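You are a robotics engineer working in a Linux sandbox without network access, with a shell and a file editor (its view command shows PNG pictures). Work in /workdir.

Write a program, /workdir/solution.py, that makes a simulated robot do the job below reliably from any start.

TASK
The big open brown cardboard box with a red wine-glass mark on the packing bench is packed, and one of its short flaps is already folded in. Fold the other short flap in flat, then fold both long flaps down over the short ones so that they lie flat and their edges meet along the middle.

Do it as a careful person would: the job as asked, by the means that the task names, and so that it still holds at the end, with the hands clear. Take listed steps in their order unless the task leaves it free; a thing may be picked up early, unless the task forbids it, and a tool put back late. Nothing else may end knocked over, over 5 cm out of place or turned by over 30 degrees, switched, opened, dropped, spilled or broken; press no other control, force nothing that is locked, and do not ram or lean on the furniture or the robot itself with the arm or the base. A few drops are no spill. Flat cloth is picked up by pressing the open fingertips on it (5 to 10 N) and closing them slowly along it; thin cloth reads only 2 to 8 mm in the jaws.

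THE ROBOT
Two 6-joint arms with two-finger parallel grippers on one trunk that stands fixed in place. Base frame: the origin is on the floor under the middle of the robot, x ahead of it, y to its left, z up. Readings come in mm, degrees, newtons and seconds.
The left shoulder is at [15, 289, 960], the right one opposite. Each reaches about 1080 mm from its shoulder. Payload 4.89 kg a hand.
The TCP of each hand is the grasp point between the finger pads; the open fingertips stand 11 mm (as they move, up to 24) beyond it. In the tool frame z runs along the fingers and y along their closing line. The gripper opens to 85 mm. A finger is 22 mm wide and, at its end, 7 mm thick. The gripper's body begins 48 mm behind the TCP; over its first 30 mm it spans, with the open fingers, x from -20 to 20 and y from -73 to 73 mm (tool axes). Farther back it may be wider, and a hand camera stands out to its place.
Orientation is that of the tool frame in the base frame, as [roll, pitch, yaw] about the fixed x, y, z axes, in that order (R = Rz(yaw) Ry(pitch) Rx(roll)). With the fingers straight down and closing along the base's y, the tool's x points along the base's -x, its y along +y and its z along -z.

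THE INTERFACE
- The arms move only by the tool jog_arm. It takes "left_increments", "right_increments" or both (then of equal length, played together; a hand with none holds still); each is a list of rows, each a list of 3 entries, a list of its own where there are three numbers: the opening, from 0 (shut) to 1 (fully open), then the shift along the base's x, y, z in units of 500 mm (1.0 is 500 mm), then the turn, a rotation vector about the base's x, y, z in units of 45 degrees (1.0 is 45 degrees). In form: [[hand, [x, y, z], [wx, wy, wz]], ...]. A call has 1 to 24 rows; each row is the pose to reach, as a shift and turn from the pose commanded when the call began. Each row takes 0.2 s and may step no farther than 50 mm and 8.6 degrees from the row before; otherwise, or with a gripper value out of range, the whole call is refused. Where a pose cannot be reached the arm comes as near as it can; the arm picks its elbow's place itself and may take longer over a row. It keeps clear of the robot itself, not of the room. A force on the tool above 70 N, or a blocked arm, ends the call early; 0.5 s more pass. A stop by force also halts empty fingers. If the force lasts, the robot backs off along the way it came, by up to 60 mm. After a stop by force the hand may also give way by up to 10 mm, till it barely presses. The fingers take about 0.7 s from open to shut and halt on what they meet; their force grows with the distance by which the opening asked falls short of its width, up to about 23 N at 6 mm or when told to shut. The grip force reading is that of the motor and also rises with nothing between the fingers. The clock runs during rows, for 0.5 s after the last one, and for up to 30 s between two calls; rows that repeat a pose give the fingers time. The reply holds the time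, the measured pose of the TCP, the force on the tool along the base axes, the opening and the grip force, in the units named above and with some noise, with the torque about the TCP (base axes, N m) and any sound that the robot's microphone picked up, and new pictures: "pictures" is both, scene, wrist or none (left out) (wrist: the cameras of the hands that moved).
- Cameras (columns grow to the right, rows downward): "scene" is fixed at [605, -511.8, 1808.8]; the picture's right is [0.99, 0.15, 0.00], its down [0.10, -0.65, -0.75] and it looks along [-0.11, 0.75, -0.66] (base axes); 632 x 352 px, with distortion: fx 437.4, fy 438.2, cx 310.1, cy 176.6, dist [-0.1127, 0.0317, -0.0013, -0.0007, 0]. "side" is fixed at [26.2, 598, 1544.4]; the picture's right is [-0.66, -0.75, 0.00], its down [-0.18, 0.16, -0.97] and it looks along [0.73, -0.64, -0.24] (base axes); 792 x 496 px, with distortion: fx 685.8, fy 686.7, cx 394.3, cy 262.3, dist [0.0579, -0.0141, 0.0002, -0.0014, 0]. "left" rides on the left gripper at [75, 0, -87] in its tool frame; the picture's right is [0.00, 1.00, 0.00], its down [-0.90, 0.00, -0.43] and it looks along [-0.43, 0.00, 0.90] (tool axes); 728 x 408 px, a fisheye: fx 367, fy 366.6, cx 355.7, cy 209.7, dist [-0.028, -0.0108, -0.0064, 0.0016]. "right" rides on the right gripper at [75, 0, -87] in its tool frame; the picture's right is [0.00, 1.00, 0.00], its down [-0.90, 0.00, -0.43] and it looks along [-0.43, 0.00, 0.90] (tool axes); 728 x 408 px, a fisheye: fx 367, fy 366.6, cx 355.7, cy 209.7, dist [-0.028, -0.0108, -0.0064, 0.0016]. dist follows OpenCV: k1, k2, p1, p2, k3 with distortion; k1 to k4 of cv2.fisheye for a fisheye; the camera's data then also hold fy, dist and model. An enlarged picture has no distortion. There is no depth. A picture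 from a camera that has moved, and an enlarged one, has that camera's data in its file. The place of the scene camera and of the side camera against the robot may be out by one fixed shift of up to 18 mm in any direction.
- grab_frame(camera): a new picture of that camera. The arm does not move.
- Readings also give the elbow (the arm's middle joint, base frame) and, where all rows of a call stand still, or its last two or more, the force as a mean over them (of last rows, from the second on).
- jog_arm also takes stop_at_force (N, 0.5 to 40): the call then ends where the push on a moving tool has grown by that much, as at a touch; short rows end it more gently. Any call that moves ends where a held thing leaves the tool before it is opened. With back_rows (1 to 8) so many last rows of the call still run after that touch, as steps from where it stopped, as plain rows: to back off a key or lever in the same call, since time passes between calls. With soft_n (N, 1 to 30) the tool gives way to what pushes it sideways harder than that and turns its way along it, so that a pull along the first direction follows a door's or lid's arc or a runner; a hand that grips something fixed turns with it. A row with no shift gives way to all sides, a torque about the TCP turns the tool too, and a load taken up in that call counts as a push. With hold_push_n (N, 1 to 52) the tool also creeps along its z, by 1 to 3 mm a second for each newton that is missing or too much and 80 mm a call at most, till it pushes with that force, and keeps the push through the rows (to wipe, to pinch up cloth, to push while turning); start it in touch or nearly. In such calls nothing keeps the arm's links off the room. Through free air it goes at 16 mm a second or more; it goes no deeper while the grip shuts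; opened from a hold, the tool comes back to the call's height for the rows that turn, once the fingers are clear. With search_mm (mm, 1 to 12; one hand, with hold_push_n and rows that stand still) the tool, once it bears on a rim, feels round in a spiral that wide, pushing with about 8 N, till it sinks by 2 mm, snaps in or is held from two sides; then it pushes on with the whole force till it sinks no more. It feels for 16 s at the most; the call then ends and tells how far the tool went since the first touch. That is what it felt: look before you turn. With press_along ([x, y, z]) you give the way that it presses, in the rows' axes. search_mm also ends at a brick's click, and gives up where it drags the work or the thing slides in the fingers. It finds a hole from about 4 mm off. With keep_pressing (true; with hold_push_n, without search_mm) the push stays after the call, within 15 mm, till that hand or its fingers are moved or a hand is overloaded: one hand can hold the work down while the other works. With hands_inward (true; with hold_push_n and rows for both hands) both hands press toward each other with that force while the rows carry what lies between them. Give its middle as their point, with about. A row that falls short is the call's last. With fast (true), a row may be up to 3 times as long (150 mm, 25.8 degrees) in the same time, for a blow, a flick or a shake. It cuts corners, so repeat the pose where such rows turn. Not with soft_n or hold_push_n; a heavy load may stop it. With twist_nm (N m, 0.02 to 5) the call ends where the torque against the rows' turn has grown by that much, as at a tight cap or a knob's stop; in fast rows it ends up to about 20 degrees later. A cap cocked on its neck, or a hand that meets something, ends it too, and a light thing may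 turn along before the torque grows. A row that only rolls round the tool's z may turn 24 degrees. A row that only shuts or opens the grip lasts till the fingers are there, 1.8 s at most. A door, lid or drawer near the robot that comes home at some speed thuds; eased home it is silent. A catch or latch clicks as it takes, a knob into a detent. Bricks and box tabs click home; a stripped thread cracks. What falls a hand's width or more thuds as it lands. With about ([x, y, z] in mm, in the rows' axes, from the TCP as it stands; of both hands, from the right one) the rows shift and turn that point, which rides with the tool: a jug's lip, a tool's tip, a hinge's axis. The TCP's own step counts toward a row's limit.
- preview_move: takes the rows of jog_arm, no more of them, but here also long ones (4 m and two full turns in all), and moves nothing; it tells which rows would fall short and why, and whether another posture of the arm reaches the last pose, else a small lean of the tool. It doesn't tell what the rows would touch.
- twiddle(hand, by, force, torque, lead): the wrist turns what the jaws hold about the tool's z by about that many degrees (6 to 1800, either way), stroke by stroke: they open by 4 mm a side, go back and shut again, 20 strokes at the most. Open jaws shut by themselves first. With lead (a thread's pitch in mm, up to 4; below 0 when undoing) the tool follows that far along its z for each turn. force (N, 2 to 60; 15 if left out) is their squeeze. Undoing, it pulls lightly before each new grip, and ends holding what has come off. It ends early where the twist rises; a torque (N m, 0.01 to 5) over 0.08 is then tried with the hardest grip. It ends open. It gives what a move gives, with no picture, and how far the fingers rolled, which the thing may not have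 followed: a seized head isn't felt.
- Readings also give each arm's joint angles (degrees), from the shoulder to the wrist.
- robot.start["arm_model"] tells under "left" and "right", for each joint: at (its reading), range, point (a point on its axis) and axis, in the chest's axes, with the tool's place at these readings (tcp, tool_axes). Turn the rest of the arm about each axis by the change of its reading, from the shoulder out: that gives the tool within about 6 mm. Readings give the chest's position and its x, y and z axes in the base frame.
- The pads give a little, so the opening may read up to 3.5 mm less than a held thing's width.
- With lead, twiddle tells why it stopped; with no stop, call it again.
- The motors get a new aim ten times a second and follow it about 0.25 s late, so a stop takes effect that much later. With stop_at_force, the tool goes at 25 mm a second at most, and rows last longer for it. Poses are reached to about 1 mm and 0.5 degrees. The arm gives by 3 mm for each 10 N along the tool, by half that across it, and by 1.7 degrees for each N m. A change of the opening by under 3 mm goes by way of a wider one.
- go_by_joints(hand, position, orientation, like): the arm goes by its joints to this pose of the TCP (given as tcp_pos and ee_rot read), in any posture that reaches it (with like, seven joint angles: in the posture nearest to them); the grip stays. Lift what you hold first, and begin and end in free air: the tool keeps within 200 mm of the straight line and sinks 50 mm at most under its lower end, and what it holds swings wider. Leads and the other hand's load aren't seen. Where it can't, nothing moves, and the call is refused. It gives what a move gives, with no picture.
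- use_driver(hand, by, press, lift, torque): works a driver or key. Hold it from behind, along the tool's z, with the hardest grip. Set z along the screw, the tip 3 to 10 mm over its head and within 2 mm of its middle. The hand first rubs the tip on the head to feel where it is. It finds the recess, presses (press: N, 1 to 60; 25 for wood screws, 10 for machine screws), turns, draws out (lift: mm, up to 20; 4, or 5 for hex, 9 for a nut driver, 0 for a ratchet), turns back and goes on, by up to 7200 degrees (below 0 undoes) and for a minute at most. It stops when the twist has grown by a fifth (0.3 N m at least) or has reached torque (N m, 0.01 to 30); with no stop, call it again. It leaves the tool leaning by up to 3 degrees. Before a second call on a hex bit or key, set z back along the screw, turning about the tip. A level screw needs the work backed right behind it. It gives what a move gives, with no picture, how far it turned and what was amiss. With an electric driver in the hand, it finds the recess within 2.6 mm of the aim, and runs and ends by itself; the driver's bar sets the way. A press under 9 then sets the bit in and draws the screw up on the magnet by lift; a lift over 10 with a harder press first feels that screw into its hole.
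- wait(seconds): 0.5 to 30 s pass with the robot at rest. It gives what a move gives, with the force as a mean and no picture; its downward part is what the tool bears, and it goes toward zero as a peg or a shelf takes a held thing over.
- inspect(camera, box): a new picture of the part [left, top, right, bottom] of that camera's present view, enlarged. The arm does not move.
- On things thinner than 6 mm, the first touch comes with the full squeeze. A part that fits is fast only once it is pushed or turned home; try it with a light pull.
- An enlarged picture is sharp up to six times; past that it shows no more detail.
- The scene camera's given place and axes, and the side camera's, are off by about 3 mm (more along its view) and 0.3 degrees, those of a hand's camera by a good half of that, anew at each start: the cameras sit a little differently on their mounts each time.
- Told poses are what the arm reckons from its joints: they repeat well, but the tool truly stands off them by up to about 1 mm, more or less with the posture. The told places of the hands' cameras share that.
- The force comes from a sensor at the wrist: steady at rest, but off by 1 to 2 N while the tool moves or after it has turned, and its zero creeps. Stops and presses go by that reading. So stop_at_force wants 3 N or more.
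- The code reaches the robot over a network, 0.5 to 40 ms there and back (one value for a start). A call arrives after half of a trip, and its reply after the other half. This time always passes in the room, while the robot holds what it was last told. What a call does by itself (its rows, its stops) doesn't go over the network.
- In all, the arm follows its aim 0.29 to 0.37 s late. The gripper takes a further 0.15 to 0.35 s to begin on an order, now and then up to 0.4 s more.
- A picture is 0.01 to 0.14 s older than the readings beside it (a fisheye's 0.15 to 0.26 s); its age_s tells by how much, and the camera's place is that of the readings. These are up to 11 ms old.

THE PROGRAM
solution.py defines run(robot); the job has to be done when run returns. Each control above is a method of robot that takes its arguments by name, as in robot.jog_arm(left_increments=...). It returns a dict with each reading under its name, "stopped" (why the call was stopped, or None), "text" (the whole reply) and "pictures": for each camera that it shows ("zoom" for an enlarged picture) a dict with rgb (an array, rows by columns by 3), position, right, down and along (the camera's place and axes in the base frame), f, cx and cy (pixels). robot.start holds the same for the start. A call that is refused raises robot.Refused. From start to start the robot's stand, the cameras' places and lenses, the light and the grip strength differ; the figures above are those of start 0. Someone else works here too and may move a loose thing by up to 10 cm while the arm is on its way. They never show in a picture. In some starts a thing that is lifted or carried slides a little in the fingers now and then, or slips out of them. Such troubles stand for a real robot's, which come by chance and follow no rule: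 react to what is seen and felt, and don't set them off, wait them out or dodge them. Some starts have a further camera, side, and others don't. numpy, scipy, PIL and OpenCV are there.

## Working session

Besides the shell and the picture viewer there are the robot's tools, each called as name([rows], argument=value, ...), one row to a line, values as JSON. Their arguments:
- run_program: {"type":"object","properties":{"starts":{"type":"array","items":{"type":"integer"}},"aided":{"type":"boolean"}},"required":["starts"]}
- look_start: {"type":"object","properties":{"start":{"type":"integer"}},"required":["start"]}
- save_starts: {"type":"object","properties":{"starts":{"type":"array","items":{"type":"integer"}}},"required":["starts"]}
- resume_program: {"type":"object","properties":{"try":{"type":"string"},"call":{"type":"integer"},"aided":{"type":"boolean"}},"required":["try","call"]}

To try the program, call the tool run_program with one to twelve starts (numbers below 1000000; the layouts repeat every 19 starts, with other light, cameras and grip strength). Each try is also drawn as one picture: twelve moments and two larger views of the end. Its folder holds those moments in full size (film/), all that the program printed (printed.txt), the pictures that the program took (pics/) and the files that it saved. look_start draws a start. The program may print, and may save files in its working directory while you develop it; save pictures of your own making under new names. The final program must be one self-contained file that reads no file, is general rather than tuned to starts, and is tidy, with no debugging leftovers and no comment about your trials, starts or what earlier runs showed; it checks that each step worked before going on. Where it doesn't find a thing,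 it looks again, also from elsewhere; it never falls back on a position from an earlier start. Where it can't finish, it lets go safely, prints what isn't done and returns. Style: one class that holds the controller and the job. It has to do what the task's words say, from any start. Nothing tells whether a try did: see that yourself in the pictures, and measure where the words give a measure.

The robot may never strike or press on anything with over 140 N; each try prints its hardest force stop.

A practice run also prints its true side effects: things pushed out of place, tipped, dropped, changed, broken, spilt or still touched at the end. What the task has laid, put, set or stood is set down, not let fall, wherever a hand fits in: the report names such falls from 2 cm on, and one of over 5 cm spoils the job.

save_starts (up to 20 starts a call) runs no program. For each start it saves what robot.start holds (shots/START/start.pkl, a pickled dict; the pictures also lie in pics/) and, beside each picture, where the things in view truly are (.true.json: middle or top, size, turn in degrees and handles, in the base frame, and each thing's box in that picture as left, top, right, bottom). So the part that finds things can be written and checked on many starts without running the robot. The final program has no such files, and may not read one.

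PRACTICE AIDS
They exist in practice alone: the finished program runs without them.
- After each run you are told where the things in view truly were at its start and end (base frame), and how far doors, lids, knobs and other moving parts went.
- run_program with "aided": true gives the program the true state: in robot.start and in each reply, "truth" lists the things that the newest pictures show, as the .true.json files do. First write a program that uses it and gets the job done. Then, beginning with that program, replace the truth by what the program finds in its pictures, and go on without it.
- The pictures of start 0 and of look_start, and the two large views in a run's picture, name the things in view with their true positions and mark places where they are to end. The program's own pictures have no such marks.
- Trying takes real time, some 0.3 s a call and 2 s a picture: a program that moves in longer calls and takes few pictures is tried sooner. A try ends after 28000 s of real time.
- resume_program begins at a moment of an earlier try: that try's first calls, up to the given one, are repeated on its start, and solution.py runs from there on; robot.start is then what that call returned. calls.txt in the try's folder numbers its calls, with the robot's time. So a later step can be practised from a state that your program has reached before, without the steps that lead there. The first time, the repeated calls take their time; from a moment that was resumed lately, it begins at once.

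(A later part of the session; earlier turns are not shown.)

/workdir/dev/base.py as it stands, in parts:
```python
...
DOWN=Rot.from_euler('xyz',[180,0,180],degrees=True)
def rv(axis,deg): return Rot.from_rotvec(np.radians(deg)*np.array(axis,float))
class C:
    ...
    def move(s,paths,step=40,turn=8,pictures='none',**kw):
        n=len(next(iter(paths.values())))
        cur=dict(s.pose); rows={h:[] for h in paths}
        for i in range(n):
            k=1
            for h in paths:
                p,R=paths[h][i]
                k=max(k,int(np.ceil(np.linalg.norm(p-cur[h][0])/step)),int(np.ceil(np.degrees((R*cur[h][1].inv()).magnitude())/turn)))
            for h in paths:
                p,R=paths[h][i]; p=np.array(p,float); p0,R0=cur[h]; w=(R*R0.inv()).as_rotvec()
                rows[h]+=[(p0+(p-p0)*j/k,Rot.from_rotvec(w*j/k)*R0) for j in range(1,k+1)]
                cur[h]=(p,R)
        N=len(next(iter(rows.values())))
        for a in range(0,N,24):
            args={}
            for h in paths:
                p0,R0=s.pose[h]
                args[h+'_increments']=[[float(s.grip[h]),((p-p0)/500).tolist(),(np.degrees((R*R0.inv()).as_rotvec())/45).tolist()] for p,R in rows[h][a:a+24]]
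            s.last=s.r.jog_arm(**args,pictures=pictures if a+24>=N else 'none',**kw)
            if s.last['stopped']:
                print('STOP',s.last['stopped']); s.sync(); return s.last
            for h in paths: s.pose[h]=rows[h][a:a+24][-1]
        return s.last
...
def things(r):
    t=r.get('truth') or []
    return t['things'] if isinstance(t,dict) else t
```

View /workdir/v.png

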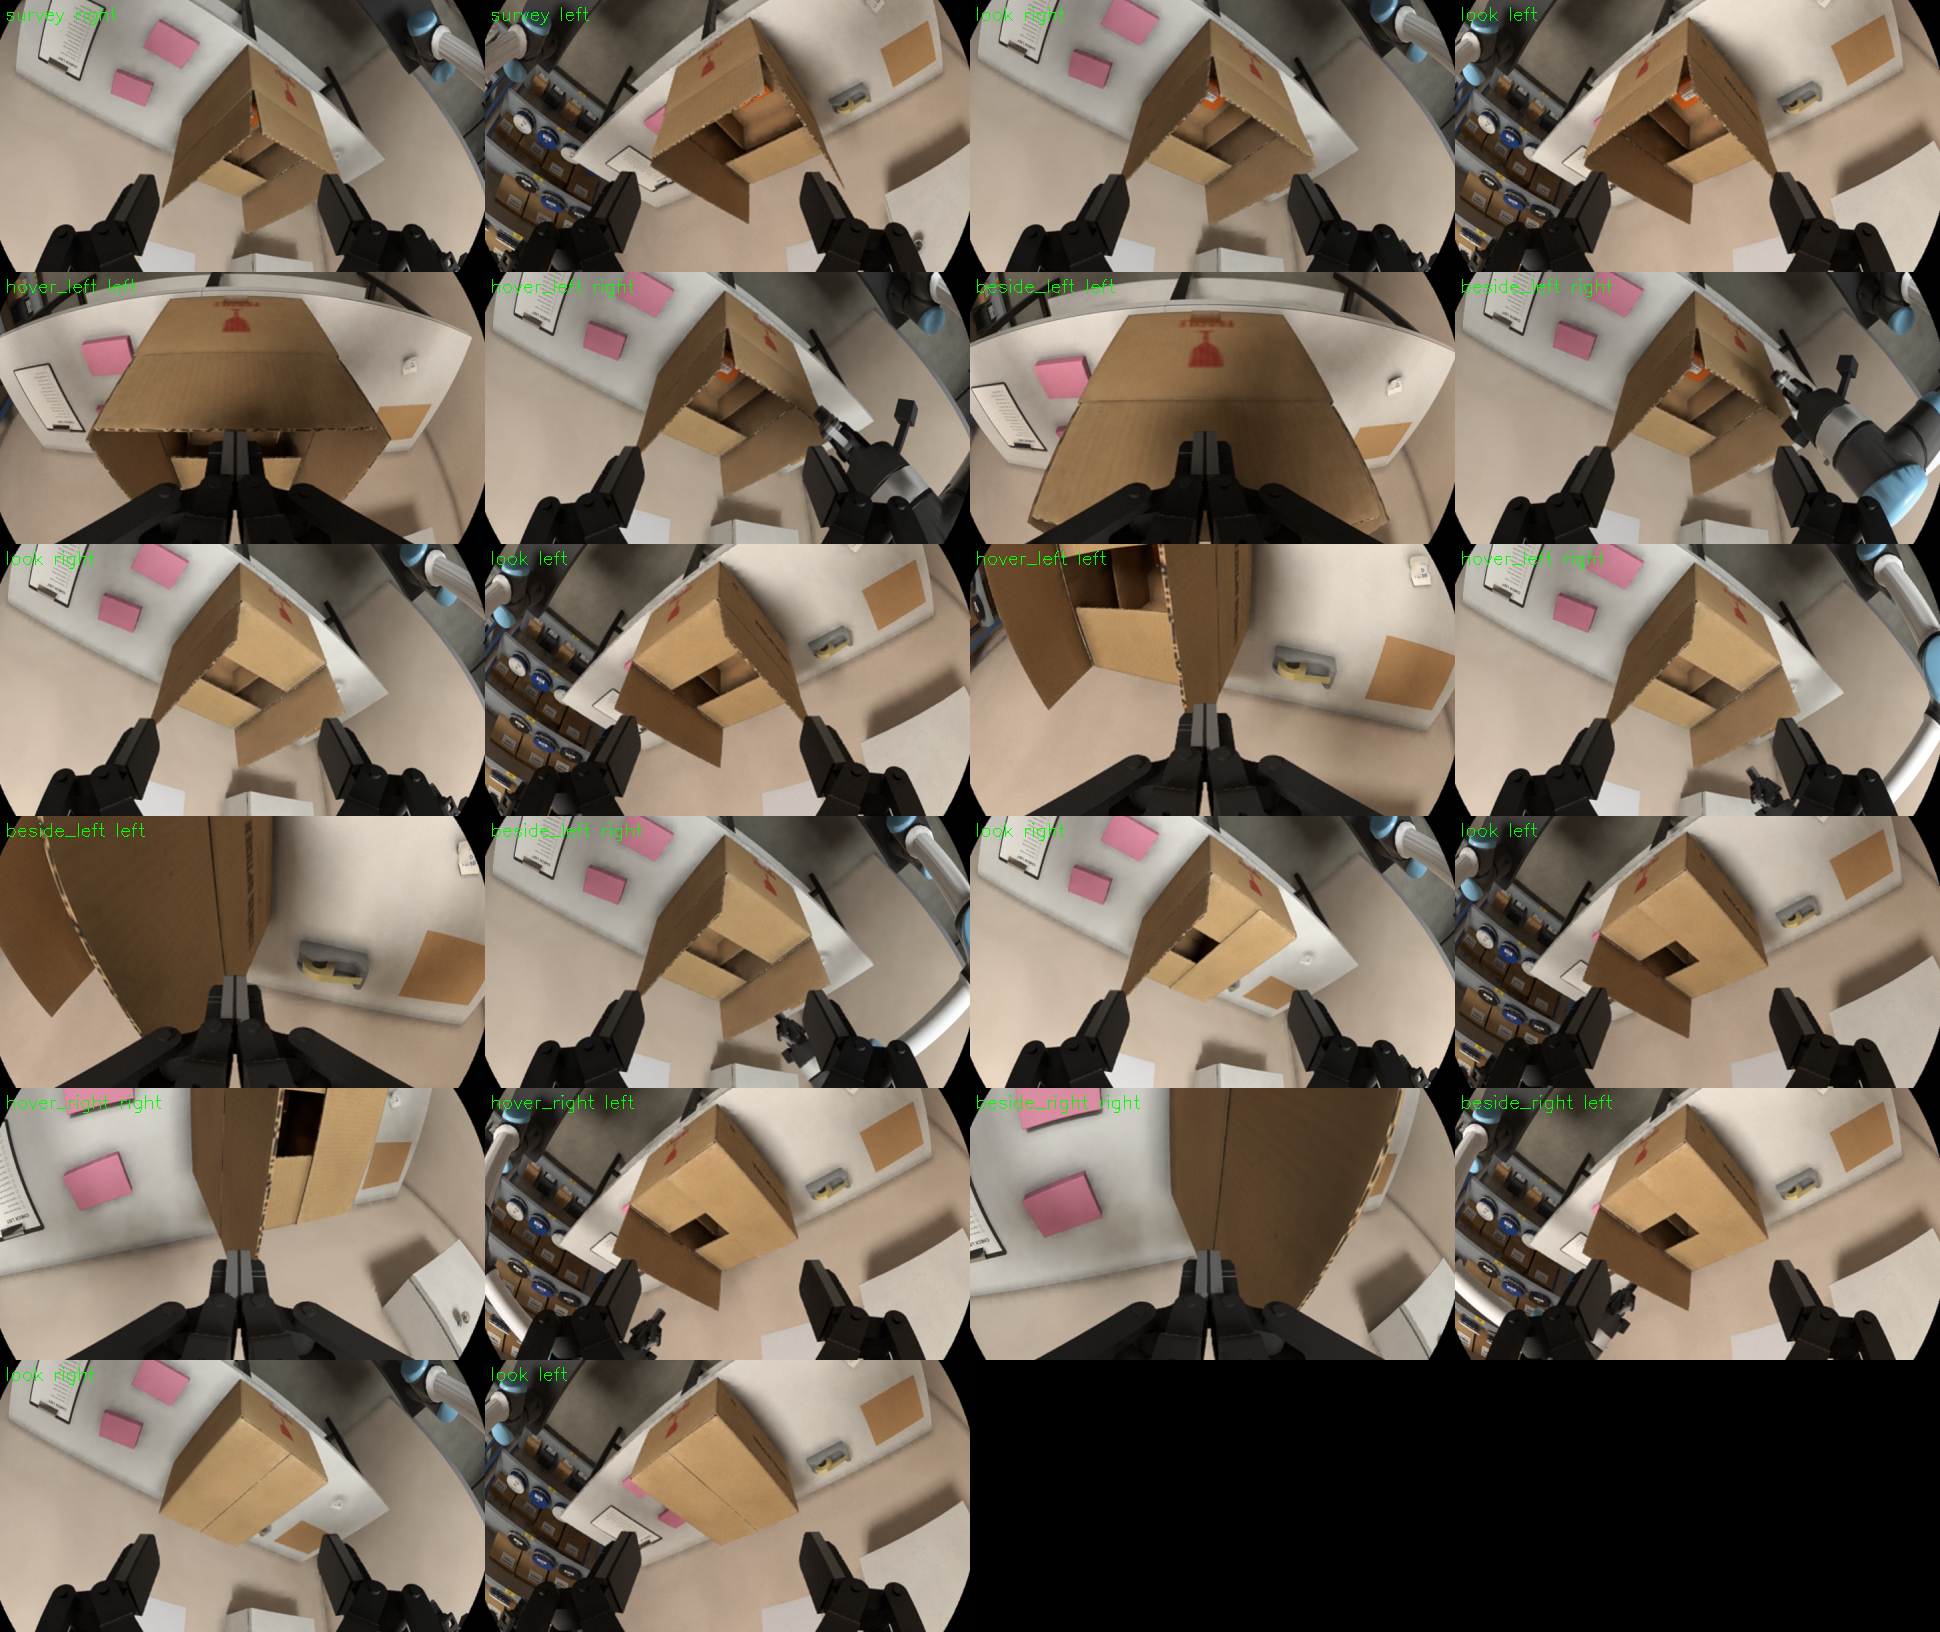

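```bash
cd /workdir; cat > dev/col.py <<'E'
import pickle,cv2,numpy as np,glob
ims=[]
for s in range(1,13):
    D=pickle.load(open(f'/workdir/runs/004_start{s}/data.pkl','rb'))
    looks=[d for d in D if d['tag']=='look']
    for k,d in(('left',looks[0]),('right',looks[2])):
        rgb=cv2.GaussianBlur(d['pics'][k]['rgb'].astype(np.float32),(0,0),1.2)+4
        c=np.log(rgb[...,0]/rgb[...,2])
        ok=rgb.max(2)>50
        print(s,k,np.round(np.percentile(c[ok],[10,25,50,70,80,90,97]),2))
        im=cv2.applyColorMap(np.clip(c*220,0,255).astype(np.uint8),cv2.COLORMAP_TURBO)
        ims.append(cv2.resize(im,(400,224),interpolation=cv2.INTER_AREA))
cv2.imwrite('/workdir/v.png',np.vstack([np.hstack(ims[i:i+4]) for i in range(0,len(ims),4)]))
E
python3 dev/col.py
```

```text
1 left [-0.03 -0.01  0.12  0.17  0.45  0.57  0.68]
1 right [0.14 0.19 0.29 0.31 0.34 0.63 0.75]
2 left [0.19 0.22 0.36 0.43 0.71 0.84 0.97]
2 right [0.14 0.19 0.29 0.32 0.34 0.64 0.75]
3 left [0.11 0.14 0.26 0.33 0.61 0.73 0.87]
3 right [0.07 0.1  0.19 0.21 0.25 0.53 0.65]
4 left [0.22 0.26 0.39 0.47 0.74 0.88 1.02]
4 right [0.15 0.19 0.3  0.33 0.37 0.64 0.77]
5 left [0.13 0.16 0.28 0.35 0.63 0.74 0.88]
5 right [0.06 0.09 0.19 0.22 0.25 0.53 0.64]
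6 left [0.22 0.25 0.39 0.46 0.73 0.85 0.99]
6 right [0.22 0.27 0.37 0.4  0.43 0.72 0.85]
7 left [0.21 0.23 0.38 0.44 0.73 0.85 0.98]
7 right [0.2  0.25 0.35 0.38 0.41 0.7  0.82]
8 left [0.18 0.2  0.35 0.41 0.7  0.81 0.94]
8 right [0.2  0.25 0.36 0.38 0.4  0.7  0.82]
9 left [0.16 0.18 0.32 0.39 0.67 0.79 0.93]
9 right [0.16 0.2  0.3  0.32 0.35 0.64 0.76]
10 left [0.11 0.13 0.28 0.33 0.63 0.74 0.86]
10 right [0.12 0.17 0.28 0.3  0.34 0.63 0.75]
11 left [0.18 0.21 0.34 0.41 0.7  0.82 0.95]
11 right [0.19 0.24 0.34 0.37 0.41 0.69 0.82]
12 left [0.22 0.25 0.39 0.46 0.74 0.86 0.99]
12 right [0.18 0.23 0.33 0.36 0.4  0.68 0.82]
```

View /workdir/v.png

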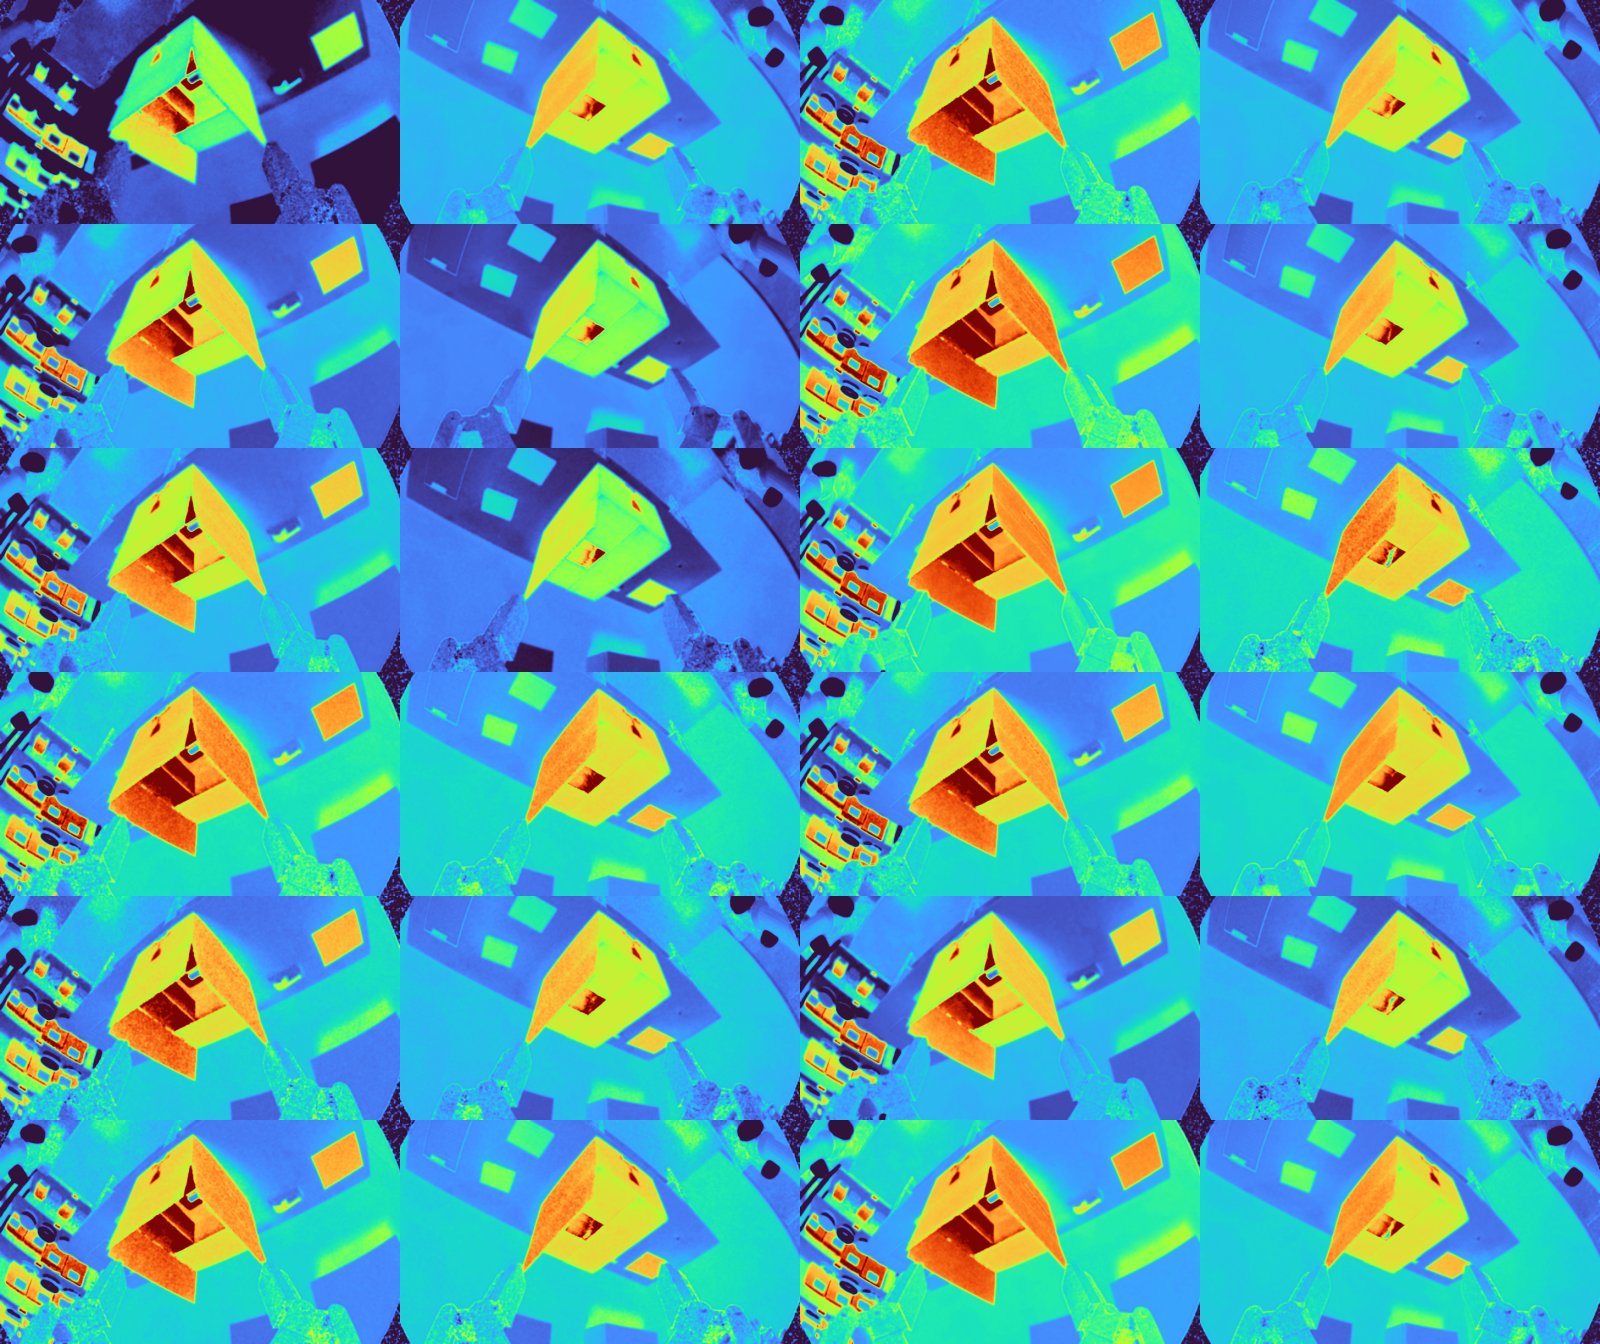

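```bash
cd /workdir; cat > dev/e4.py <<'E'
def run(robot):
    c=C(robot); data=[]; T={}
    rng=np.random.default_rng(int(abs(robot.start['left_tcp_pos'][1])*10))
    def keep(tag,r,cams=('left','right')):
        for t in things(r): T[t['name']]=t
        data.append(dict(tag=tag,pics={k:r['pictures'][k] for k in r['pictures'] if k in cams},truth=dict(T),read={k:v for k,v in c.last.items() if k not in('pictures','truth')}))
    keep('start',robot.start,('left','right','scene','side'))
    def looks(p):
        L={}
        for h,sg in(('left',1),('right',-1)):
            Z=rv([0,0,1],-sg*38); L[h]=[(np.array([p[0],p[1],1500])+Z.apply([-350,0,0]),Z*rv([0,1,0],-22)*DOWN)]*3
        return L
    def centre(): return (np.array(T['cardboard box front flap']['pivot'])+T['cardboard box back flap']['pivot'])/2
    keep('survey',c.move(looks([650,0]),pictures='wrist'))
    keep('look',c.move(looks(centre()),pictures='wrist'))
    # nudge the near wall
    old=centre(); sg=rng.choice([-1,1]); h='left' if sg>0 else 'right'; c.grip[h]=0
    R=rv([0,1,0],-45)*DOWN; y=old[1]+sg*rng.uniform(40,115)
    c.move({h:[(np.array([420,y,1300]),R),(np.array([450,y,1030]),R)]})
    r=c.move({h:[(np.array([490+rng.uniform(30,70),y,1030]),R)]},stop_at_force=25); print('nudge',r[h+'_tcp_pos'],r[h+'_force'])
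    c.move({h:[(np.array([440,y,1030]),R),(np.array([420,y,1300]),R)]}); c.grip[h]=1
    keep('moved',c.move(looks(old),pictures='wrist')); print(old,centre(),T['cardboard box front flap']['axis'])
    for name in('right','front','back'):
      for goal in(rng.uniform(-60,-15),rng.uniform(-85,-72),-90):
        t=T[f'cardboard box {name} flap']; pv=np.array(t['pivot']); inw=centre()-pv; inw[2]=0; inw/=np.linalg.norm(inw)
        h='left' if (pv[1]>0 if name=='right' else name=='front') else 'right'; o='right' if h=='left' else 'left'
        up=np.array([0,0,1.]); fw=np.array([1.,0,0])
        def P(a,off=0,lift=0,rad=100):
            lean=inw*np.interp(a,[-90,0],[10,20])+(fw-inw*inw[0])*18
            R=Rot.from_rotvec(np.radians(np.cross(lean,up)))*DOWN
            a=np.radians(a); u=-inw*np.sin(a)+up*np.cos(a); n=-inw*np.cos(a)-up*np.sin(a)
            M=R.as_matrix(); corners=np.array([[x,y,23] for x in(-11,11) for y in(-7,7)])@M.T
            return pv+u*(rad-M[:,2]@u*23)+n*(2+off-(corners@n).min())+up*lift,R
        c.grip[h]=0
        c.move({h:[P(5,35,90),P(5,35)]+[P(a) for a in np.linspace(5,max(goal,-86),22)]})
        if goal==-90:
            r=c.move({h:[P(-90,-5)]},step=.6,stop_at_force=4); print(r.get('heard'),r[h+'_tcp_pos'],r[h+'_force'])
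        p,R=c.pose[h]; c.move({h:[(np.array([p[0],p[1],1335]),R)]}); c.grip[h]=1
        keep('look',c.move(looks(centre()),pictures='wrist'))
    pickle.dump(data,open('data.pkl','wb'))
E
sed -i "s/print('STOP',s.last\['stopped'\])/print('STOP',s.last['stopped'][:50])/" dev/base.py
cat dev/base.py dev/e4.py > solution.py
```

```text
(no output)
```

run_program(starts=[13,14], aided=true)

```text
start 13: the program ran to its end; ended at 135 s after 45 calls; force stops 0; side effects: spare carton was pushed out of place; picture: runs/005_start13/film.png
truly, at the start (base frame, mm): cardboard box right flap middle [507.0, 20.0, 1196.0], turned to 5.0 degrees (shut -90.0, open 60.0); cardboard box front flap middle [700.0, 164.0, 1200.0], turned to 6.0 degrees (shut -90.0, open 60.0); cardboard box back flap middle [700.0, -121.0, 1200.0], turned to 4.0 degrees (shut -90.0, open 60.0)
truly, at the end (base frame, mm): cardboard box right flap middle [632.0, 18.0, 1127.0], turned to -90.0 degrees (shut -90.0, open 60.0); cardboard box front flap middle [758.0, 72.0, 1132.0], turned to -90.0 degrees (shut -90.0, open 60.0); cardboard box back flap middle [742.0, -65.0, 1132.0], turned to -90.0 degrees (shut -90.0, open 60.0)
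truly, parts that move: cardboard box right flap turns from -90 (shut) to 60 (open) degrees: 5 at the start, -90 to 5 on the way, -90 at the end; cardboard box front flap turns from -90 (shut) to 60 (open) degrees: 6 at the start, -90 to 6.1 on the way, -90 at the end; cardboard box back flap turns from -90 (shut) to 60 (open) degrees: 4 at the start, -90 to 4.1 on the way, -90 at the end; cardboard box left flap turns from -90 (shut) to 60 (open) degrees: -90 at the start, -90 to -90 on the way, -90 at the end
nudge [548.6, 120.2, 1030.0] [-2.7, 0.2, -0.1]
[ 700.   20. 1132.] [ 749.5    3.  1132. ] [-0.99, 0.12, 0.0]
STOP stopped in row 5 (left hand): the force on the too
None [657.0, 14.2, 1154.5] [-0.2, -0.2, 1.8]
STOP stopped in row 6 (left hand): the force on the too
None [753.2, 47.1, 1159.7] [0.7, 0.3, 1.8]
STOP stopped in row 18 (right hand): the force on the t
None [744.2, -38.0, 1159.9] [0.5, 0.2, 1.4]

start 14: the program ran to its end; ended at 141 s after 45 calls; force stops 0; side effects: spare carton was pushed out of place; picture: runs/005_start14/film.png
truly, at the start (base frame, mm): cardboard box right flap middle [507.0, -30.0, 1196.0], turned to 5.0 degrees (shut -90.0, open 60.0); cardboard box front flap middle [700.0, 114.0, 1200.0], turned to 6.0 degrees (shut -90.0, open 60.0); cardboard box back flap middle [700.0, -171.0, 1200.0], turned to 4.0 degrees (shut -90.0, open 60.0)
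truly, at the end (base frame, mm): cardboard box right flap middle [636.0, -35.0, 1127.0], turned to -90.0 degrees (shut -90.0, open 60.0); cardboard box front flap middle [762.0, 19.0, 1132.0], turned to -90.0 degrees (shut -90.0, open 60.0); cardboard box back flap middle [746.0, -118.0, 1132.0], turned to -90.0 degrees (shut -90.0, open 60.0)
truly, parts that move: cardboard box right flap turns from -90 (shut) to 60 (open) degrees: 5 at the start, -90 to 5 on the way, -90 at the end; cardboard box front flap turns from -90 (shut) to 60 (open) degrees: 6 at the start, -90 to 6.1 on the way, -90 at the end; cardboard box back flap turns from -90 (shut) to 60 (open) degrees: 4 at the start, -90 to 4.1 on the way, -90 at the end; cardboard box left flap turns from -90 (shut) to 60 (open) degrees: -90 at the start, -90 to -90 on the way, -90 at the end; first aid cabinet door turns from 0 (shut) to 105 (open) degrees: 0 at the start, 0 to 0 on the way, 0 at the end
nudge [551.4, 58.9, 1030.2] [-2.6, -0.2, 1.2]
[ 700.  -30. 1132.] [ 754.  -47. 1132.] [-0.99, 0.12, 0.0]
STOP stopped in row 16 (right hand): the force on the t
None [662.3, -36.4, 1154.1] [0.5, 0.0, 0.8]
STOP stopped in row 6 (left hand): the force on the too
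None [758.2, 1.8, 1159.6] [-2.4, 0.6, 3.5]
STOP stopped in row 19 (right hand): the force on the t
None [748.9, -90.1, 1159.8] [0.2, -0.1, 0.7]
```

```bash
cd /workdir; python3 - <<'E'
s=open('dev/e4.py').read()
a=s.index("    R=rv([0,1,0],-45)*DOWN"); b=s.index("    keep('moved'")
s=s[:a]+'''    R=rv([1,0,0],-40*sg)*rv([0,1,0],-10)*DOWN; x=rng.choice([540,560,700,820]); y=old[1]+sg*200
    c.move({h:[(np.array([x,y+sg*40,1340]),R),(np.array([x,y,1050]),R)]})
    r=c.move({h:[(np.array([x,y-sg*(40+rng.uniform(60,100)),1050]),R)]},stop_at_force=25); print('nudge',r[h+'_tcp_pos'],r[h+'_force'])
    c.move({h:[(np.array([x,y+sg*30,1050]),R),(np.array([x,y+sg*40,1340]),R)]}); c.grip[h]=1
'''+s[b:]
s=s.replace("print(r.get('heard'),r[h+'_tcp_pos'],r[h+'_force'])","print(r.get('heard'))")
open('dev/e5.py','w').write(s)
E
sed -i "s/print('STOP',s.last\['stopped'\]\[:50\]); //" dev/base.py
cat dev/base.py dev/e5.py > solution.py
```

```text
(no output)
```

run_program(starts=[15,16,17,18,20,22], aided=true)

```text
start 15: the program ran to its end; ended at 142 s after 45 calls; force stops 0; side effects: spare carton was pushed out of place; picture: runs/006_start15/film.png
truly, at the start (base frame, mm): cardboard box right flap middle [507.0, 20.0, 1196.0], turned to 5.0 degrees (shut -90.0, open 60.0); cardboard box front flap middle [700.0, 164.0, 1200.0], turned to 6.0 degrees (shut -90.0, open 60.0); cardboard box back flap middle [700.0, -122.0, 1200.0], turned to 4.0 degrees (shut -90.0, open 60.0)
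truly, at the end (base frame, mm): cardboard box right flap middle [596.0, -57.0, 1127.0], turned to -90.0 degrees (shut -90.0, open 60.0); cardboard box front flap middle [700.0, 32.0, 1132.0], turned to -90.0 degrees (shut -90.0, open 60.0); cardboard box back flap middle [725.0, -104.0, 1132.0], turned to -90.0 degrees (shut -90.0, open 60.0)
truly, parts that move: cardboard box right flap turns from -90 (shut) to 60 (open) degrees: 5 at the start, -90 to 5.1 on the way, -90 at the end; cardboard box front flap turns from -90 (shut) to 60 (open) degrees: 6 at the start, -90 to 6.1 on the way, -90 at the end; cardboard box back flap turns from -90 (shut) to 60 (open) degrees: 4 at the start, -90 to 4.1 on the way, -90 at the end; cardboard box left flap turns from -90 (shut) to 60 (open) degrees: -90 at the start, -90 to -90 on the way, -90 at the end
nudge [559.6, 97.9, 1050.1] [-0.9, 2.7, 1.6]
[ 700.   20. 1132.] [ 712.  -36. 1132.] [-0.98, -0.18, 0.0]
None
None
None

start 16: the program ran to its end; ended at 145 s after 45 calls; force stops 0; side effects: spare carton was pushed out of place; picture: runs/006_start16/film.png
truly, at the start (base frame, mm): cardboard box right flap middle [507.0, 20.0, 1196.0], turned to 5.0 degrees (shut -90.0, open 60.0); cardboard box front flap middle [700.0, 164.0, 1200.0], turned to 6.0 degrees (shut -90.0, open 60.0); cardboard box back flap middle [700.0, -121.0, 1200.0], turned to 4.0 degrees (shut -90.0, open 60.0)
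truly, at the end (base frame, mm): cardboard box right flap middle [582.0, -74.0, 1127.0], turned to -90.0 degrees (shut -90.0, open 60.0); cardboard box front flap middle [700.0, -5.0, 1132.0], turned to -90.0 degrees (shut -90.0, open 60.0); cardboard box back flap middle [700.0, -143.0, 1132.0], turned to -90.0 degrees (shut -90.0, open 60.0)
truly, parts that move: cardboard box right flap turns from -90 (shut) to 60 (open) degrees: 5 at the start, -90 to 5 on the way, -90 at the end; cardboard box front flap turns from -90 (shut) to 60 (open) degrees: 6 at the start, -90 to 6.1 on the way, -90 at the end; cardboard box back flap turns from -90 (shut) to 60 (open) degrees: 4 at the start, -90 to 4.1 on the way, -90 at the end; cardboard box left flap turns from -90 (shut) to 60 (open) degrees: -90 at the start, -90 to -90 on the way, -90 at the end; first aid cabinet door turns from 0 (shut) to 105 (open) degrees: 0 at the start, 0 to 0 on the way, 0 at the end
nudge [699.9, 84.8, 1050.7] [-0.2, 2.9, -0.3]
[ 700.   20. 1132.] [ 700.  -74. 1132.] [-1.0, 0.0, 0.0]
None
None
None

start 17: the program ran to its end; ended at 138 s after 45 calls; force stops 0; side effects: none; picture: runs/006_start17/film.png
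truly, at the start (base frame, mm): cardboard box right flap middle [507.0, 20.0, 1196.0], turned to 5.0 degrees (shut -90.0, open 60.0); cardboard box front flap middle [700.0, 164.0, 1200.0], turned to 6.0 degrees (shut -90.0, open 60.0); cardboard box back flap middle [700.0, -121.0, 1200.0], turned to 4.0 degrees (shut -90.0, open 60.0)
truly, at the end (base frame, mm): cardboard box right flap middle [594.0, -47.0, 1127.0], turned to -90.0 degrees (shut -90.0, open 60.0); cardboard box front flap middle [700.0, 40.0, 1132.0], turned to -90.0 degrees (shut -90.0, open 60.0); cardboard box back flap middle [721.0, -97.0, 1132.0], turned to -90.0 degrees (shut -90.0, open 60.0)
truly, parts that move: cardboard box right flap turns from -90 (shut) to 60 (open) degrees: 5 at the start, -90 to 5 on the way, -90 at the end; cardboard box front flap turns from -90 (shut) to 60 (open) degrees: 6 at the start, -90 to 6.1 on the way, -90 at the end; cardboard box back flap turns from -90 (shut) to 60 (open) degrees: 4 at the start, -90 to 4.1 on the way, -90 at the end; cardboard box left flap turns from -90 (shut) to 60 (open) degrees: -90 at the start, -90 to -90 on the way, -90 at the end
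nudge [559.9, 108.7, 1050.4] [-0.2, 2.2, -0.2]
[ 700.   20. 1132.] [ 710.5  -28.5 1132. ] [-0.99, -0.16, 0.0]
None
None
None

start 18: the program ran to its end; ended at 142 s after 45 calls; force stops 0; side effects: spare carton was pushed out of place; picture: runs/006_start18/film.png
truly, at the start (base frame, mm): cardboard box right flap middle [507.0, 20.0, 1196.0], turned to 5.0 degrees (shut -90.0, open 60.0); cardboard box front flap middle [700.0, 164.0, 1200.0], turned to 6.0 degrees (shut -90.0, open 60.0); cardboard box back flap middle [700.0, -121.0, 1200.0], turned to 4.0 degrees (shut -90.0, open 60.0)
truly, at the end (base frame, mm): cardboard box right flap middle [599.0, -69.0, 1127.0], turned to -90.0 degrees (shut -90.0, open 60.0); cardboard box front flap middle [701.0, 23.0, 1132.0], turned to -90.0 degrees (shut -90.0, open 60.0); cardboard box back flap middle [729.0, -112.0, 1132.0], turned to -90.0 degrees (shut -90.0, open 60.0)
truly, parts that move: cardboard box right flap turns from -90 (shut) to 60 (open) degrees: 5 at the start, -90 to 5 on the way, -90 at the end; cardboard box front flap turns from -90 (shut) to 60 (open) degrees: 6 at the start, -90 to 6.1 on the way, -90 at the end; cardboard box back flap turns from -90 (shut) to 60 (open) degrees: 4 at the start, -90 to 4.1 on the way, -90 at the end; cardboard box left flap turns from -90 (shut) to 60 (open) degrees: -90 at the start, -90 to -90 on the way, -90 at the end
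nudge [559.7, 85.1, 1050.3] [-0.5, 1.3, 0.5]
[ 700.   20. 1132.] [ 714.5  -44.  1132. ] [-0.98, -0.21, 0.0]
None
None
None

start 20: the program ran to its end; ended at 141 s after 45 calls; force stops 0; side effects: spare carton was pushed out of place; picture: runs/006_start20/film.png
truly, at the start (base frame, mm): cardboard box right flap middle [507.0, -30.0, 1196.0], turned to 5.0 degrees (shut -90.0, open 60.0); cardboard box front flap middle [700.0, 114.0, 1200.0], turned to 6.0 degrees (shut -90.0, open 60.0); cardboard box back flap middle [700.0, -171.0, 1200.0], turned to 4.0 degrees (shut -90.0, open 60.0)
truly, at the end (base frame, mm): cardboard box right flap middle [583.0, -108.0, 1127.0], turned to -90.0 degrees (shut -90.0, open 60.0); cardboard box front flap middle [701.0, -38.0, 1132.0], turned to -90.0 degrees (shut -90.0, open 60.0); cardboard box back flap middle [703.0, -176.0, 1132.0], turned to -90.0 degrees (shut -90.0, open 60.0)
truly, parts that move: cardboard box right flap turns from -90 (shut) to 60 (open) degrees: 5 at the start, -90 to 5 on the way, -90 at the end; cardboard box front flap turns from -90 (shut) to 60 (open) degrees: 6 at the start, -90 to 6.1 on the way, -90 at the end; cardboard box back flap turns from -90 (shut) to 60 (open) degrees: 4 at the start, -90 to 4.1 on the way, -90 at the end; cardboard box left flap turns from -90 (shut) to 60 (open) degrees: -90 at the start, -90 to -90 on the way, -90 at the end; first aid cabinet door turns from 0 (shut) to 105 (open) degrees: 0 at the start, 0 to 0 on the way, 0 at the end
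nudge [699.6, 52.1, 1050.4] [-0.2, 3.0, 1.3]
[ 700.  -30. 1132.] [ 701.5 -107.  1132. ] [-1.0, -0.01, 0.0]
None
None
None

start 22: the program ran to its end; ended at 135 s after 45 calls; force stops 0; side effects: spare carton was pushed out of place; picture: runs/006_start22/film.png
truly, at the start (base frame, mm): cardboard box right flap middle [507.0, 70.0, 1196.0], turned to 5.0 degrees (shut -90.0, open 60.0); cardboard box front flap middle [700.0, 214.0, 1200.0], turned to 6.0 degrees (shut -90.0, open 60.0); cardboard box back flap middle [700.0, -72.0, 1200.0], turned to 4.0 degrees (shut -90.0, open 60.0)
truly, at the end (base frame, mm): cardboard box right flap middle [596.0, 146.0, 1127.0], turned to -90.0 degrees (shut -90.0, open 60.0); cardboard box front flap middle [724.0, 193.0, 1132.0], turned to -90.0 degrees (shut -90.0, open 60.0); cardboard box back flap middle [700.0, 57.0, 1132.0], turned to -90.0 degrees (shut -90.0, open 60.0)
truly, parts that move: cardboard box right flap turns from -90 (shut) to 60 (open) degrees: 5 at the start, -90 to 5 on the way, -90 at the end; cardboard box front flap turns from -90 (shut) to 60 (open) degrees: 6 at the start, -90 to 6.1 on the way, -90 at the end; cardboard box back flap turns from -90 (shut) to 60 (open) degrees: 4 at the start, -90 to 4.1 on the way, -90 at the end; cardboard box left flap turns from -90 (shut) to 60 (open) degrees: -90 at the start, -90 to -90 on the way, -90 at the end; first aid cabinet door turns from 0 (shut) to 105 (open) degrees: 0 at the start, 0 to 0 on the way, 0 at the end
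nudge [539.9, -6.1, 1050.3] [-1.3, -1.5, 0.3]
[ 700.   70. 1132.] [ 712.5  125.  1132. ] [-0.98, 0.17, 0.0]
None
None
None
```

```bash
cd /workdir; cat > dev/vis.py <<'E'
"""Close an open cardboard box: the standing short flap first, then both long flaps.

Both hand cameras measure the box by fitting a model of its walls and flaps to their pictures.
Shut fingertips then push one flap at a time round its crease until it is felt to lie flat.
Lengths are in mm and angles in degrees, in the robot's base frame.
"""
import cv2
import numpy as np
from scipy import ndimage
from scipy.optimize import differential_evolution, least_squares
from scipy.spatial.transform import Rotation

UP = np.array([0.0, 0.0, 1.0])
AHEAD = np.array([1.0, 0.0, 0.0])

# A box is a vector: its middle, turn, size, heights of rim and foot, and four flap angles.
# A flap's angle is 0 when it stands upright and FLAT when it is folded in.
X, Y, YAW, LENGTH, WIDTH, RIM, FOOT, NEAR, FAR, LEFT, RIGHT = range(11)
PLACE = [X, Y, YAW]
SIZE = [LENGTH, WIDTH, RIM, FOOT]
FLAPS = [NEAR, FAR, LEFT, RIGHT]
FLAT = -90.0
BOARD = 4.5

# Pictures are redrawn as this pinhole camera would see them.
PINHOLE = np.array([[340.0, 0.0, 400.0], [0.0, 340.0, 240.0], [0.0, 0.0, 1.0]])
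PINHOLE_SIZE = (800, 480)
COARSE = 4
EDGE_SAMPLES = np.linspace(0.06, 0.94, 14)


# ---------------------------------------------------------------- the box model

def creases(box):
    """Middle, inward direction and half length of the four creases, in the order of FLAPS."""
    c, s = np.cos(np.radians(box[YAW])), np.sin(np.radians(box[YAW]))
    inward = np.array([[c, s, 0], [-c, -s, 0], [s, -c, 0], [-s, c, 0]])
    half = box[[WIDTH, WIDTH, LENGTH, LENGTH], None] / 2
    middle = box[[X, Y, RIM]] - inward * half[::-1] + np.outer([0, 0, BOARD, BOARD], UP)
    return middle, inward, half


def panels(box):
    """Corners of the four walls and the four flaps; the first two lie on the crease."""
    middle, inward, half = creases(box)
    along = inward[:, [1, 0, 2]] * [1, -1, 0] * half
    angle = np.radians(box[FLAPS])[:, None]
    flap = (UP * np.cos(angle) - inward * np.sin(angle)) * box[WIDTH] / 2
    wall = UP * (box[FOOT] - middle[:, 2:])
    a, b = middle - along, middle + along
    return np.concatenate([np.stack([a, b, b + out, a + out], axis=1) for out in (wall, flap)])


def edge_points(box):
    """Points along the edges of all panels, and the edge's direction at each."""
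    corners = panels(box)
    sides = np.roll(corners, -1, axis=1) - corners
    points = corners[:, :, None] + sides[:, :, None] * EDGE_SAMPLES[:, None]
    return points.reshape(-1, 3), np.repeat(sides.reshape(-1, 3), len(EDGE_SAMPLES), axis=0)


def hidden(box, eye, points):
    """Which points a panel of the box hides from the eye."""
    corners = panels(box)
    u, v = corners[:, 1] - corners[:, 0], corners[:, 3] - corners[:, 0]
    normal = np.cross(u, v)
    normal /= np.linalg.norm(normal, axis=1, keepdims=True)
    to_panel = np.linalg.inv(np.stack([u, v, normal], axis=1))
    start, end = (eye - corners[:, :1]) @ to_panel, (points - corners[:, :1]) @ to_panel
    behind = end[..., 2] * np.sign(start[..., 2]) < -BOARD / 2
    share = start[..., 2] / np.where(behind, start[..., 2] - end[..., 2], 1.0)
    crossing = (start + (end - start) * share[..., None])[..., :2]
    return (behind & (np.abs(crossing - 0.5) < 0.505).all(axis=2)).any(axis=0)


def changed(box, which, values):
    box = box.copy()
    box[which] = values
    return box


# ---------------------------------------------------------------- seeing the box

def make_view(picture):
    """Undistort a picture and work out where it shows cardboard and where it has edges."""
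    rgb = picture["rgb"].astype(np.float32)
    lens = np.array([[picture["f"], 0, picture["cx"]],
                     [0, picture.get("fy", picture["f"]), picture["cy"]], [0, 0, 1]], float)
    library = cv2.fisheye if picture.get("model") == "fisheye" else cv2
    maps = library.initUndistortRectifyMap(lens, np.array(picture.get("dist", [0] * 4), float),
                                           np.eye(3), PINHOLE, PINHOLE_SIZE, cv2.CV_32FC1)
    rgb = cv2.remap(rgb / max(np.percentile(rgb, 75), 1.0), *maps, cv2.INTER_LINEAR)
    rgb = cv2.GaussianBlur(rgb, (0, 0), 1.0)

    # Black areas that reach the picture's border are fingers or lie outside the lens.
    lit = ndimage.binary_fill_holes(rgb.max(axis=2) > 0.25)
    warmth = np.log((rgb[..., 0] + 0.03) / (rgb[..., 2] + 0.03))
    warmth -= np.median(warmth[lit]) if lit.any() else 0.0
    brown = (np.clip((warmth - 0.19) / 0.07, -1, 1) * lit).astype(np.float32)
    brown = cv2.blur(brown, (COARSE - 1, COARSE - 1))[::COARSE, ::COARSE]

    layers = np.dstack([np.sqrt(rgb.mean(axis=2)), 0.5 * warmth]).astype(np.float32)
    axes = np.array([picture["right"], picture["down"], picture["along"]], float)
    return {"eye": np.array(picture["position"], float), "matrix": PINHOLE @ axes,
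            "brown": np.ascontiguousarray(brown), "layers": layers,
            "usable": ndimage.binary_erosion(lit, iterations=3).astype(np.float32)}


def project(view, points):
    scaled = (points - view["eye"]) @ view["matrix"].T
    return scaled[..., :2] / np.maximum(scaled[..., 2:], 20.0)


def sample(image, pixels):
    return cv2.remap(image, pixels.astype(np.float32), None, cv2.INTER_LINEAR)


def outline_cover(box, views):
    """Cardboard less other things inside the box's outline, and that outline's area."""
    corners = panels(box)
    faces = np.concatenate([corners, corners[None, :2, 2:].reshape(1, 4, 3)])
    cover = area = 0.0
    for view in views:
        mask = np.zeros(view["brown"].shape, np.uint8)
        for face in (project(view, faces) * (16 / COARSE)).astype(np.int32):
            cv2.fillConvexPoly(mask, face, 1, shift=4)
        count = cv2.countNonZero(mask)
        cover += cv2.mean(view["brown"], mask)[0] * count
        area += count
    return cover, area


def edge_profiles(box, view, reach):
    """For the edge points in sight: index, pixel, normal, and edge strength along that normal."""
    points, directions = edge_points(box)
    pixels = project(view, points)
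    seen = np.flatnonzero((sample(view["usable"], pixels[None])[0] > 0.5)
                          & ~hidden(box, view["eye"], points))
    tangents = project(view, points + 0.01 * directions) - pixels
    tangents /= np.linalg.norm(tangents, axis=1, keepdims=True) + 1e-9
    normals = tangents[:, ::-1] * [1, -1]
    lines = pixels[:, None] + normals[:, None] * np.arange(-reach - 1, reach + 2)[:, None]
    values = np.mean([sample(view["layers"], lines + tangents[:, None] * shift)
                      for shift in (-3, -1, 1, 3)], axis=0)
    strength = np.linalg.norm(values[:, 2:] - values[:, :-2], axis=2)
    return seen, pixels[seen], normals[seen], strength[seen]


def edge_support(box, views):
    """For each edge point in sight, how well (0 to 1) the pictures show an edge right there."""
    support = []
    for view in views:
        strength = edge_profiles(box, view, 4)[3]
        support.append(strength[:, 3:6].max(axis=1) / (strength.max(axis=1) + 0.02))
    return np.concatenate(support)


def fit_outline(box, views, which, spans, seed=0):
    """Search the named entries, each within its span, for the outline that covers the cardboard."""
    found = differential_evolution(lambda v: -outline_cover(changed(box, which, v), views)[0],
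                                   spans, popsize=8, maxiter=15 * len(which), tol=0.002,
                                   recombination=0.9, polish=False, seed=seed)
    return changed(box, which, found.x)


def fit_edges(box, views, which, reaches=(10, 6, 4, 3)):
    """Adjust the named entries until the model's edges lie on the edges in the pictures."""
    for reach in reaches:
        offsets = np.arange(-reach, reach + 1)
        matches = []
        for view in views:
            seen, pixels, normals, strength = edge_profiles(box, view, reach)
            strength = strength * np.exp(-0.5 * (offsets / reach) ** 2)
            peak = strength ** 2 * (np.abs(offsets - offsets[strength.argmax(axis=1), None]) < 2)
            shift = peak @ offsets / (peak.sum(axis=1) + 1e-12)
            weight = np.minimum(strength.max(axis=1) / 0.05, 1.0)
            matches.append((view, seen, pixels + normals * shift[:, None],
                            normals * weight[:, None]))

        def misses(values):
            points = edge_points(changed(box, which, values))[0]
            return np.concatenate([((project(view, points[seen]) - goals) * across).sum(axis=1)
                                   for view, seen, goals, across in matches]
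                                  + [0.1 * (values - box[which])])

        box = changed(box, which, least_squares(misses, box[which], loss="cauchy",
                                                f_scale=reach / 3, max_nfev=15).x)
    return box


def fit_flap(box, views, flap):
    """Swing one flap of the model to the angle that the pictures bear out best."""
    def merit(trial):
        return (edge_support(trial, views) - 0.35).sum() + 0.1 * outline_cover(trial, views)[0]

    return max((changed(box, flap, angle) for angle in np.arange(FLAT, 62, 2)), key=merit)


def cardboard_lump(views):
    """Middle and rough size of the largest patch of cardboard colour, or None."""
    across, angular = [], []
    for view in views:
        patches, count = ndimage.label(ndimage.binary_opening(view["brown"] > 0, iterations=3))
        if count == 0:
            return None
        rows, columns = np.nonzero(patches == np.bincount(patches.ravel())[1:].argmax() + 1)
        rays = np.linalg.solve(view["matrix"], [columns * COARSE, rows * COARSE, rows * 0 + 1]).T
        rays /= np.linalg.norm(rays, axis=1, keepdims=True)
        ray = rays.mean(axis=0) / np.linalg.norm(rays.mean(axis=0))
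        across.append(np.eye(3) - np.outer(ray, ray))
        angular.append(2 * np.sqrt(rays.var(axis=0).sum()))
    eyes = [view["eye"] for view in views]
    middle = np.linalg.lstsq(sum(across), sum(a @ eye for a, eye in zip(across, eyes)), rcond=None)[0]
    return middle, np.mean(np.linalg.norm(middle - eyes, axis=1) * angular)
E
cat > dev/ld.py <<'E'
import pickle,glob,numpy as np,cv2
def truth(T):
    f,b,r=[T[f'cardboard box {n} flap'] for n in('front','back','right')]
    c=(np.array(f['pivot'])+b['pivot'])/2; d=np.array(f['pivot'])-b['pivot']
    return np.array([c[0],c[1],np.degrees(np.arctan2(-d[0],d[1])),376,276,1127,900,r['now'],-90,f['now'],b['now']])
def runs(pat='00[456]*'):
    for f in sorted(glob.glob(f'/workdir/runs/{pat}/data.pkl')): yield f.split('/')[-2],pickle.load(open(f,'rb'))
def draw(V,box,views):
    out=[]
    for v in views:
        im=cv2.cvtColor(np.clip(v['layers'][...,0]**2*170,0,255).astype(np.uint8),cv2.COLOR_GRAY2BGR)
        s,p,n,st=V.edge_profiles(box,v,4); su=V.edge_support(box,[v])
        for q,u in zip(p,su): cv2.circle(im,tuple(np.round(q).astype(int).tolist()),1,(0,255,0) if u>.4 else (0,0,255),-1)
        out.append(im)
    return np.hstack(out)
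np.set_printoptions(precision=1,suppress=True,linewidth=220)
E
cat > dev/t1.py <<'E'
from ld import *; import vis as V,time
E=[]
for name,D in runs():
    for i,d in enumerate(D):
        if d['tag'] not in('survey','look','moved'): continue
        t=truth(d['truth']); t0=time.time(); views=[V.make_view(p) for p in d['pics'].values()]; t1=time.time()
        b=V.fit_edges(t,views,list(range(11))); t2=time.time()
        sc=np.array([V.fit_flap(b,views,f)[f] for f in V.FLAPS]); t3=time.time()
        c,a=V.outline_cover(b,views); m,s=V.cardboard_lump(views)
        E.append(np.r_[b-t,sc-t[7:],100*V.edge_support(b,views).mean(),100*c/a,m-t[[0,1,5]],s])
        if name=='004_start1' or abs(sc-t[7:]).max()>4: print(name,i,t[7:],E[-1])
print(t1-t0,t2-t1,t3-t2)
E=np.array(E)
for f in(np.mean,np.std,np.min,np.max): print(f(E,axis=0))
E
cd dev; time python3 t1.py
```

```text
004_start1 1 [  5. -90.   6.   4.] [  0.5  -0.6  -0.   -0.9  -3.9  -0.9   1.   -1.7  -1.9   1.3  -0.8  -3.    0.    2.    0.   71.3  88.  -66.7   8.2  -6.7 291.1]
004_start1 2 [  5. -90.   6.   4.] [  0.   -0.1  -0.   -1.7  -4.   -0.2   0.9  -1.5  -1.5   1.   -0.3  -1.    0.    0.    0.   70.4  87.3 -61.3   2.3  -2.3 291.4]
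004_start1 7 [-90. -90.   6.   4.] [  0.5  -0.6  -0.   -2.1  -3.6  -1.5   0.6   1.3  -1.1   1.   -0.4   0.    0.    0.    0.   72.5  89.4 -61.5   1.8  -3.1 290.3]
004_start1 12 [-90.  -90.  -90.    4.1] [ -0.6   1.3  -0.   -5.7  -2.8  -0.5  -0.8   0.1  -1.1   2.2   0.    2.    0.    2.   -0.1  74.4  89.6 -42.  -23.7 -48.9 292.9]
004_start1 17 [-90. -90. -90. -90.] [ -2.6   0.6  -0.  -10.   -0.9   2.1   1.1   1.5   0.8   1.8   1.8   2.    2.    2.    2.   75.8  90.5 -23.1   0.2 -97.9 293.6]
0.13867592811584473 0.09277844429016113 1.0872893333435059
[  0.3  -1.2  -0.   -1.4  -1.2  -1.6  -1.8   0.2  -0.8   0.9   0.1   0.1   0.5   0.8   0.2  73.7  89.  -47.8  -6.2 -36.5 294.9]
[ 1.9  1.7  0.2  3.1  1.6  2.3  3.4  1.6  1.2  0.8  0.8  2.   0.9  1.1  0.9  2.6  1.  16.6 11.6 37.3  2.5]
[  -4.5   -5.3   -0.3  -10.    -8.2   -7.5   -9.4   -2.4   -3.    -2.3   -2.4   -3.     0.    -2.    -2.1   64.8   85.5  -69.3  -31.6 -105.8  290.3]
[  3.7   3.9   0.4   3.6   2.5   4.    9.8   3.    2.7   3.1   2.5   2.    2.    4.    2.   79.   91.7 -16.9  21.6   0.4 303.4]
real	3m5.318s
user	3m5.324s
sys	0m0.678s
```

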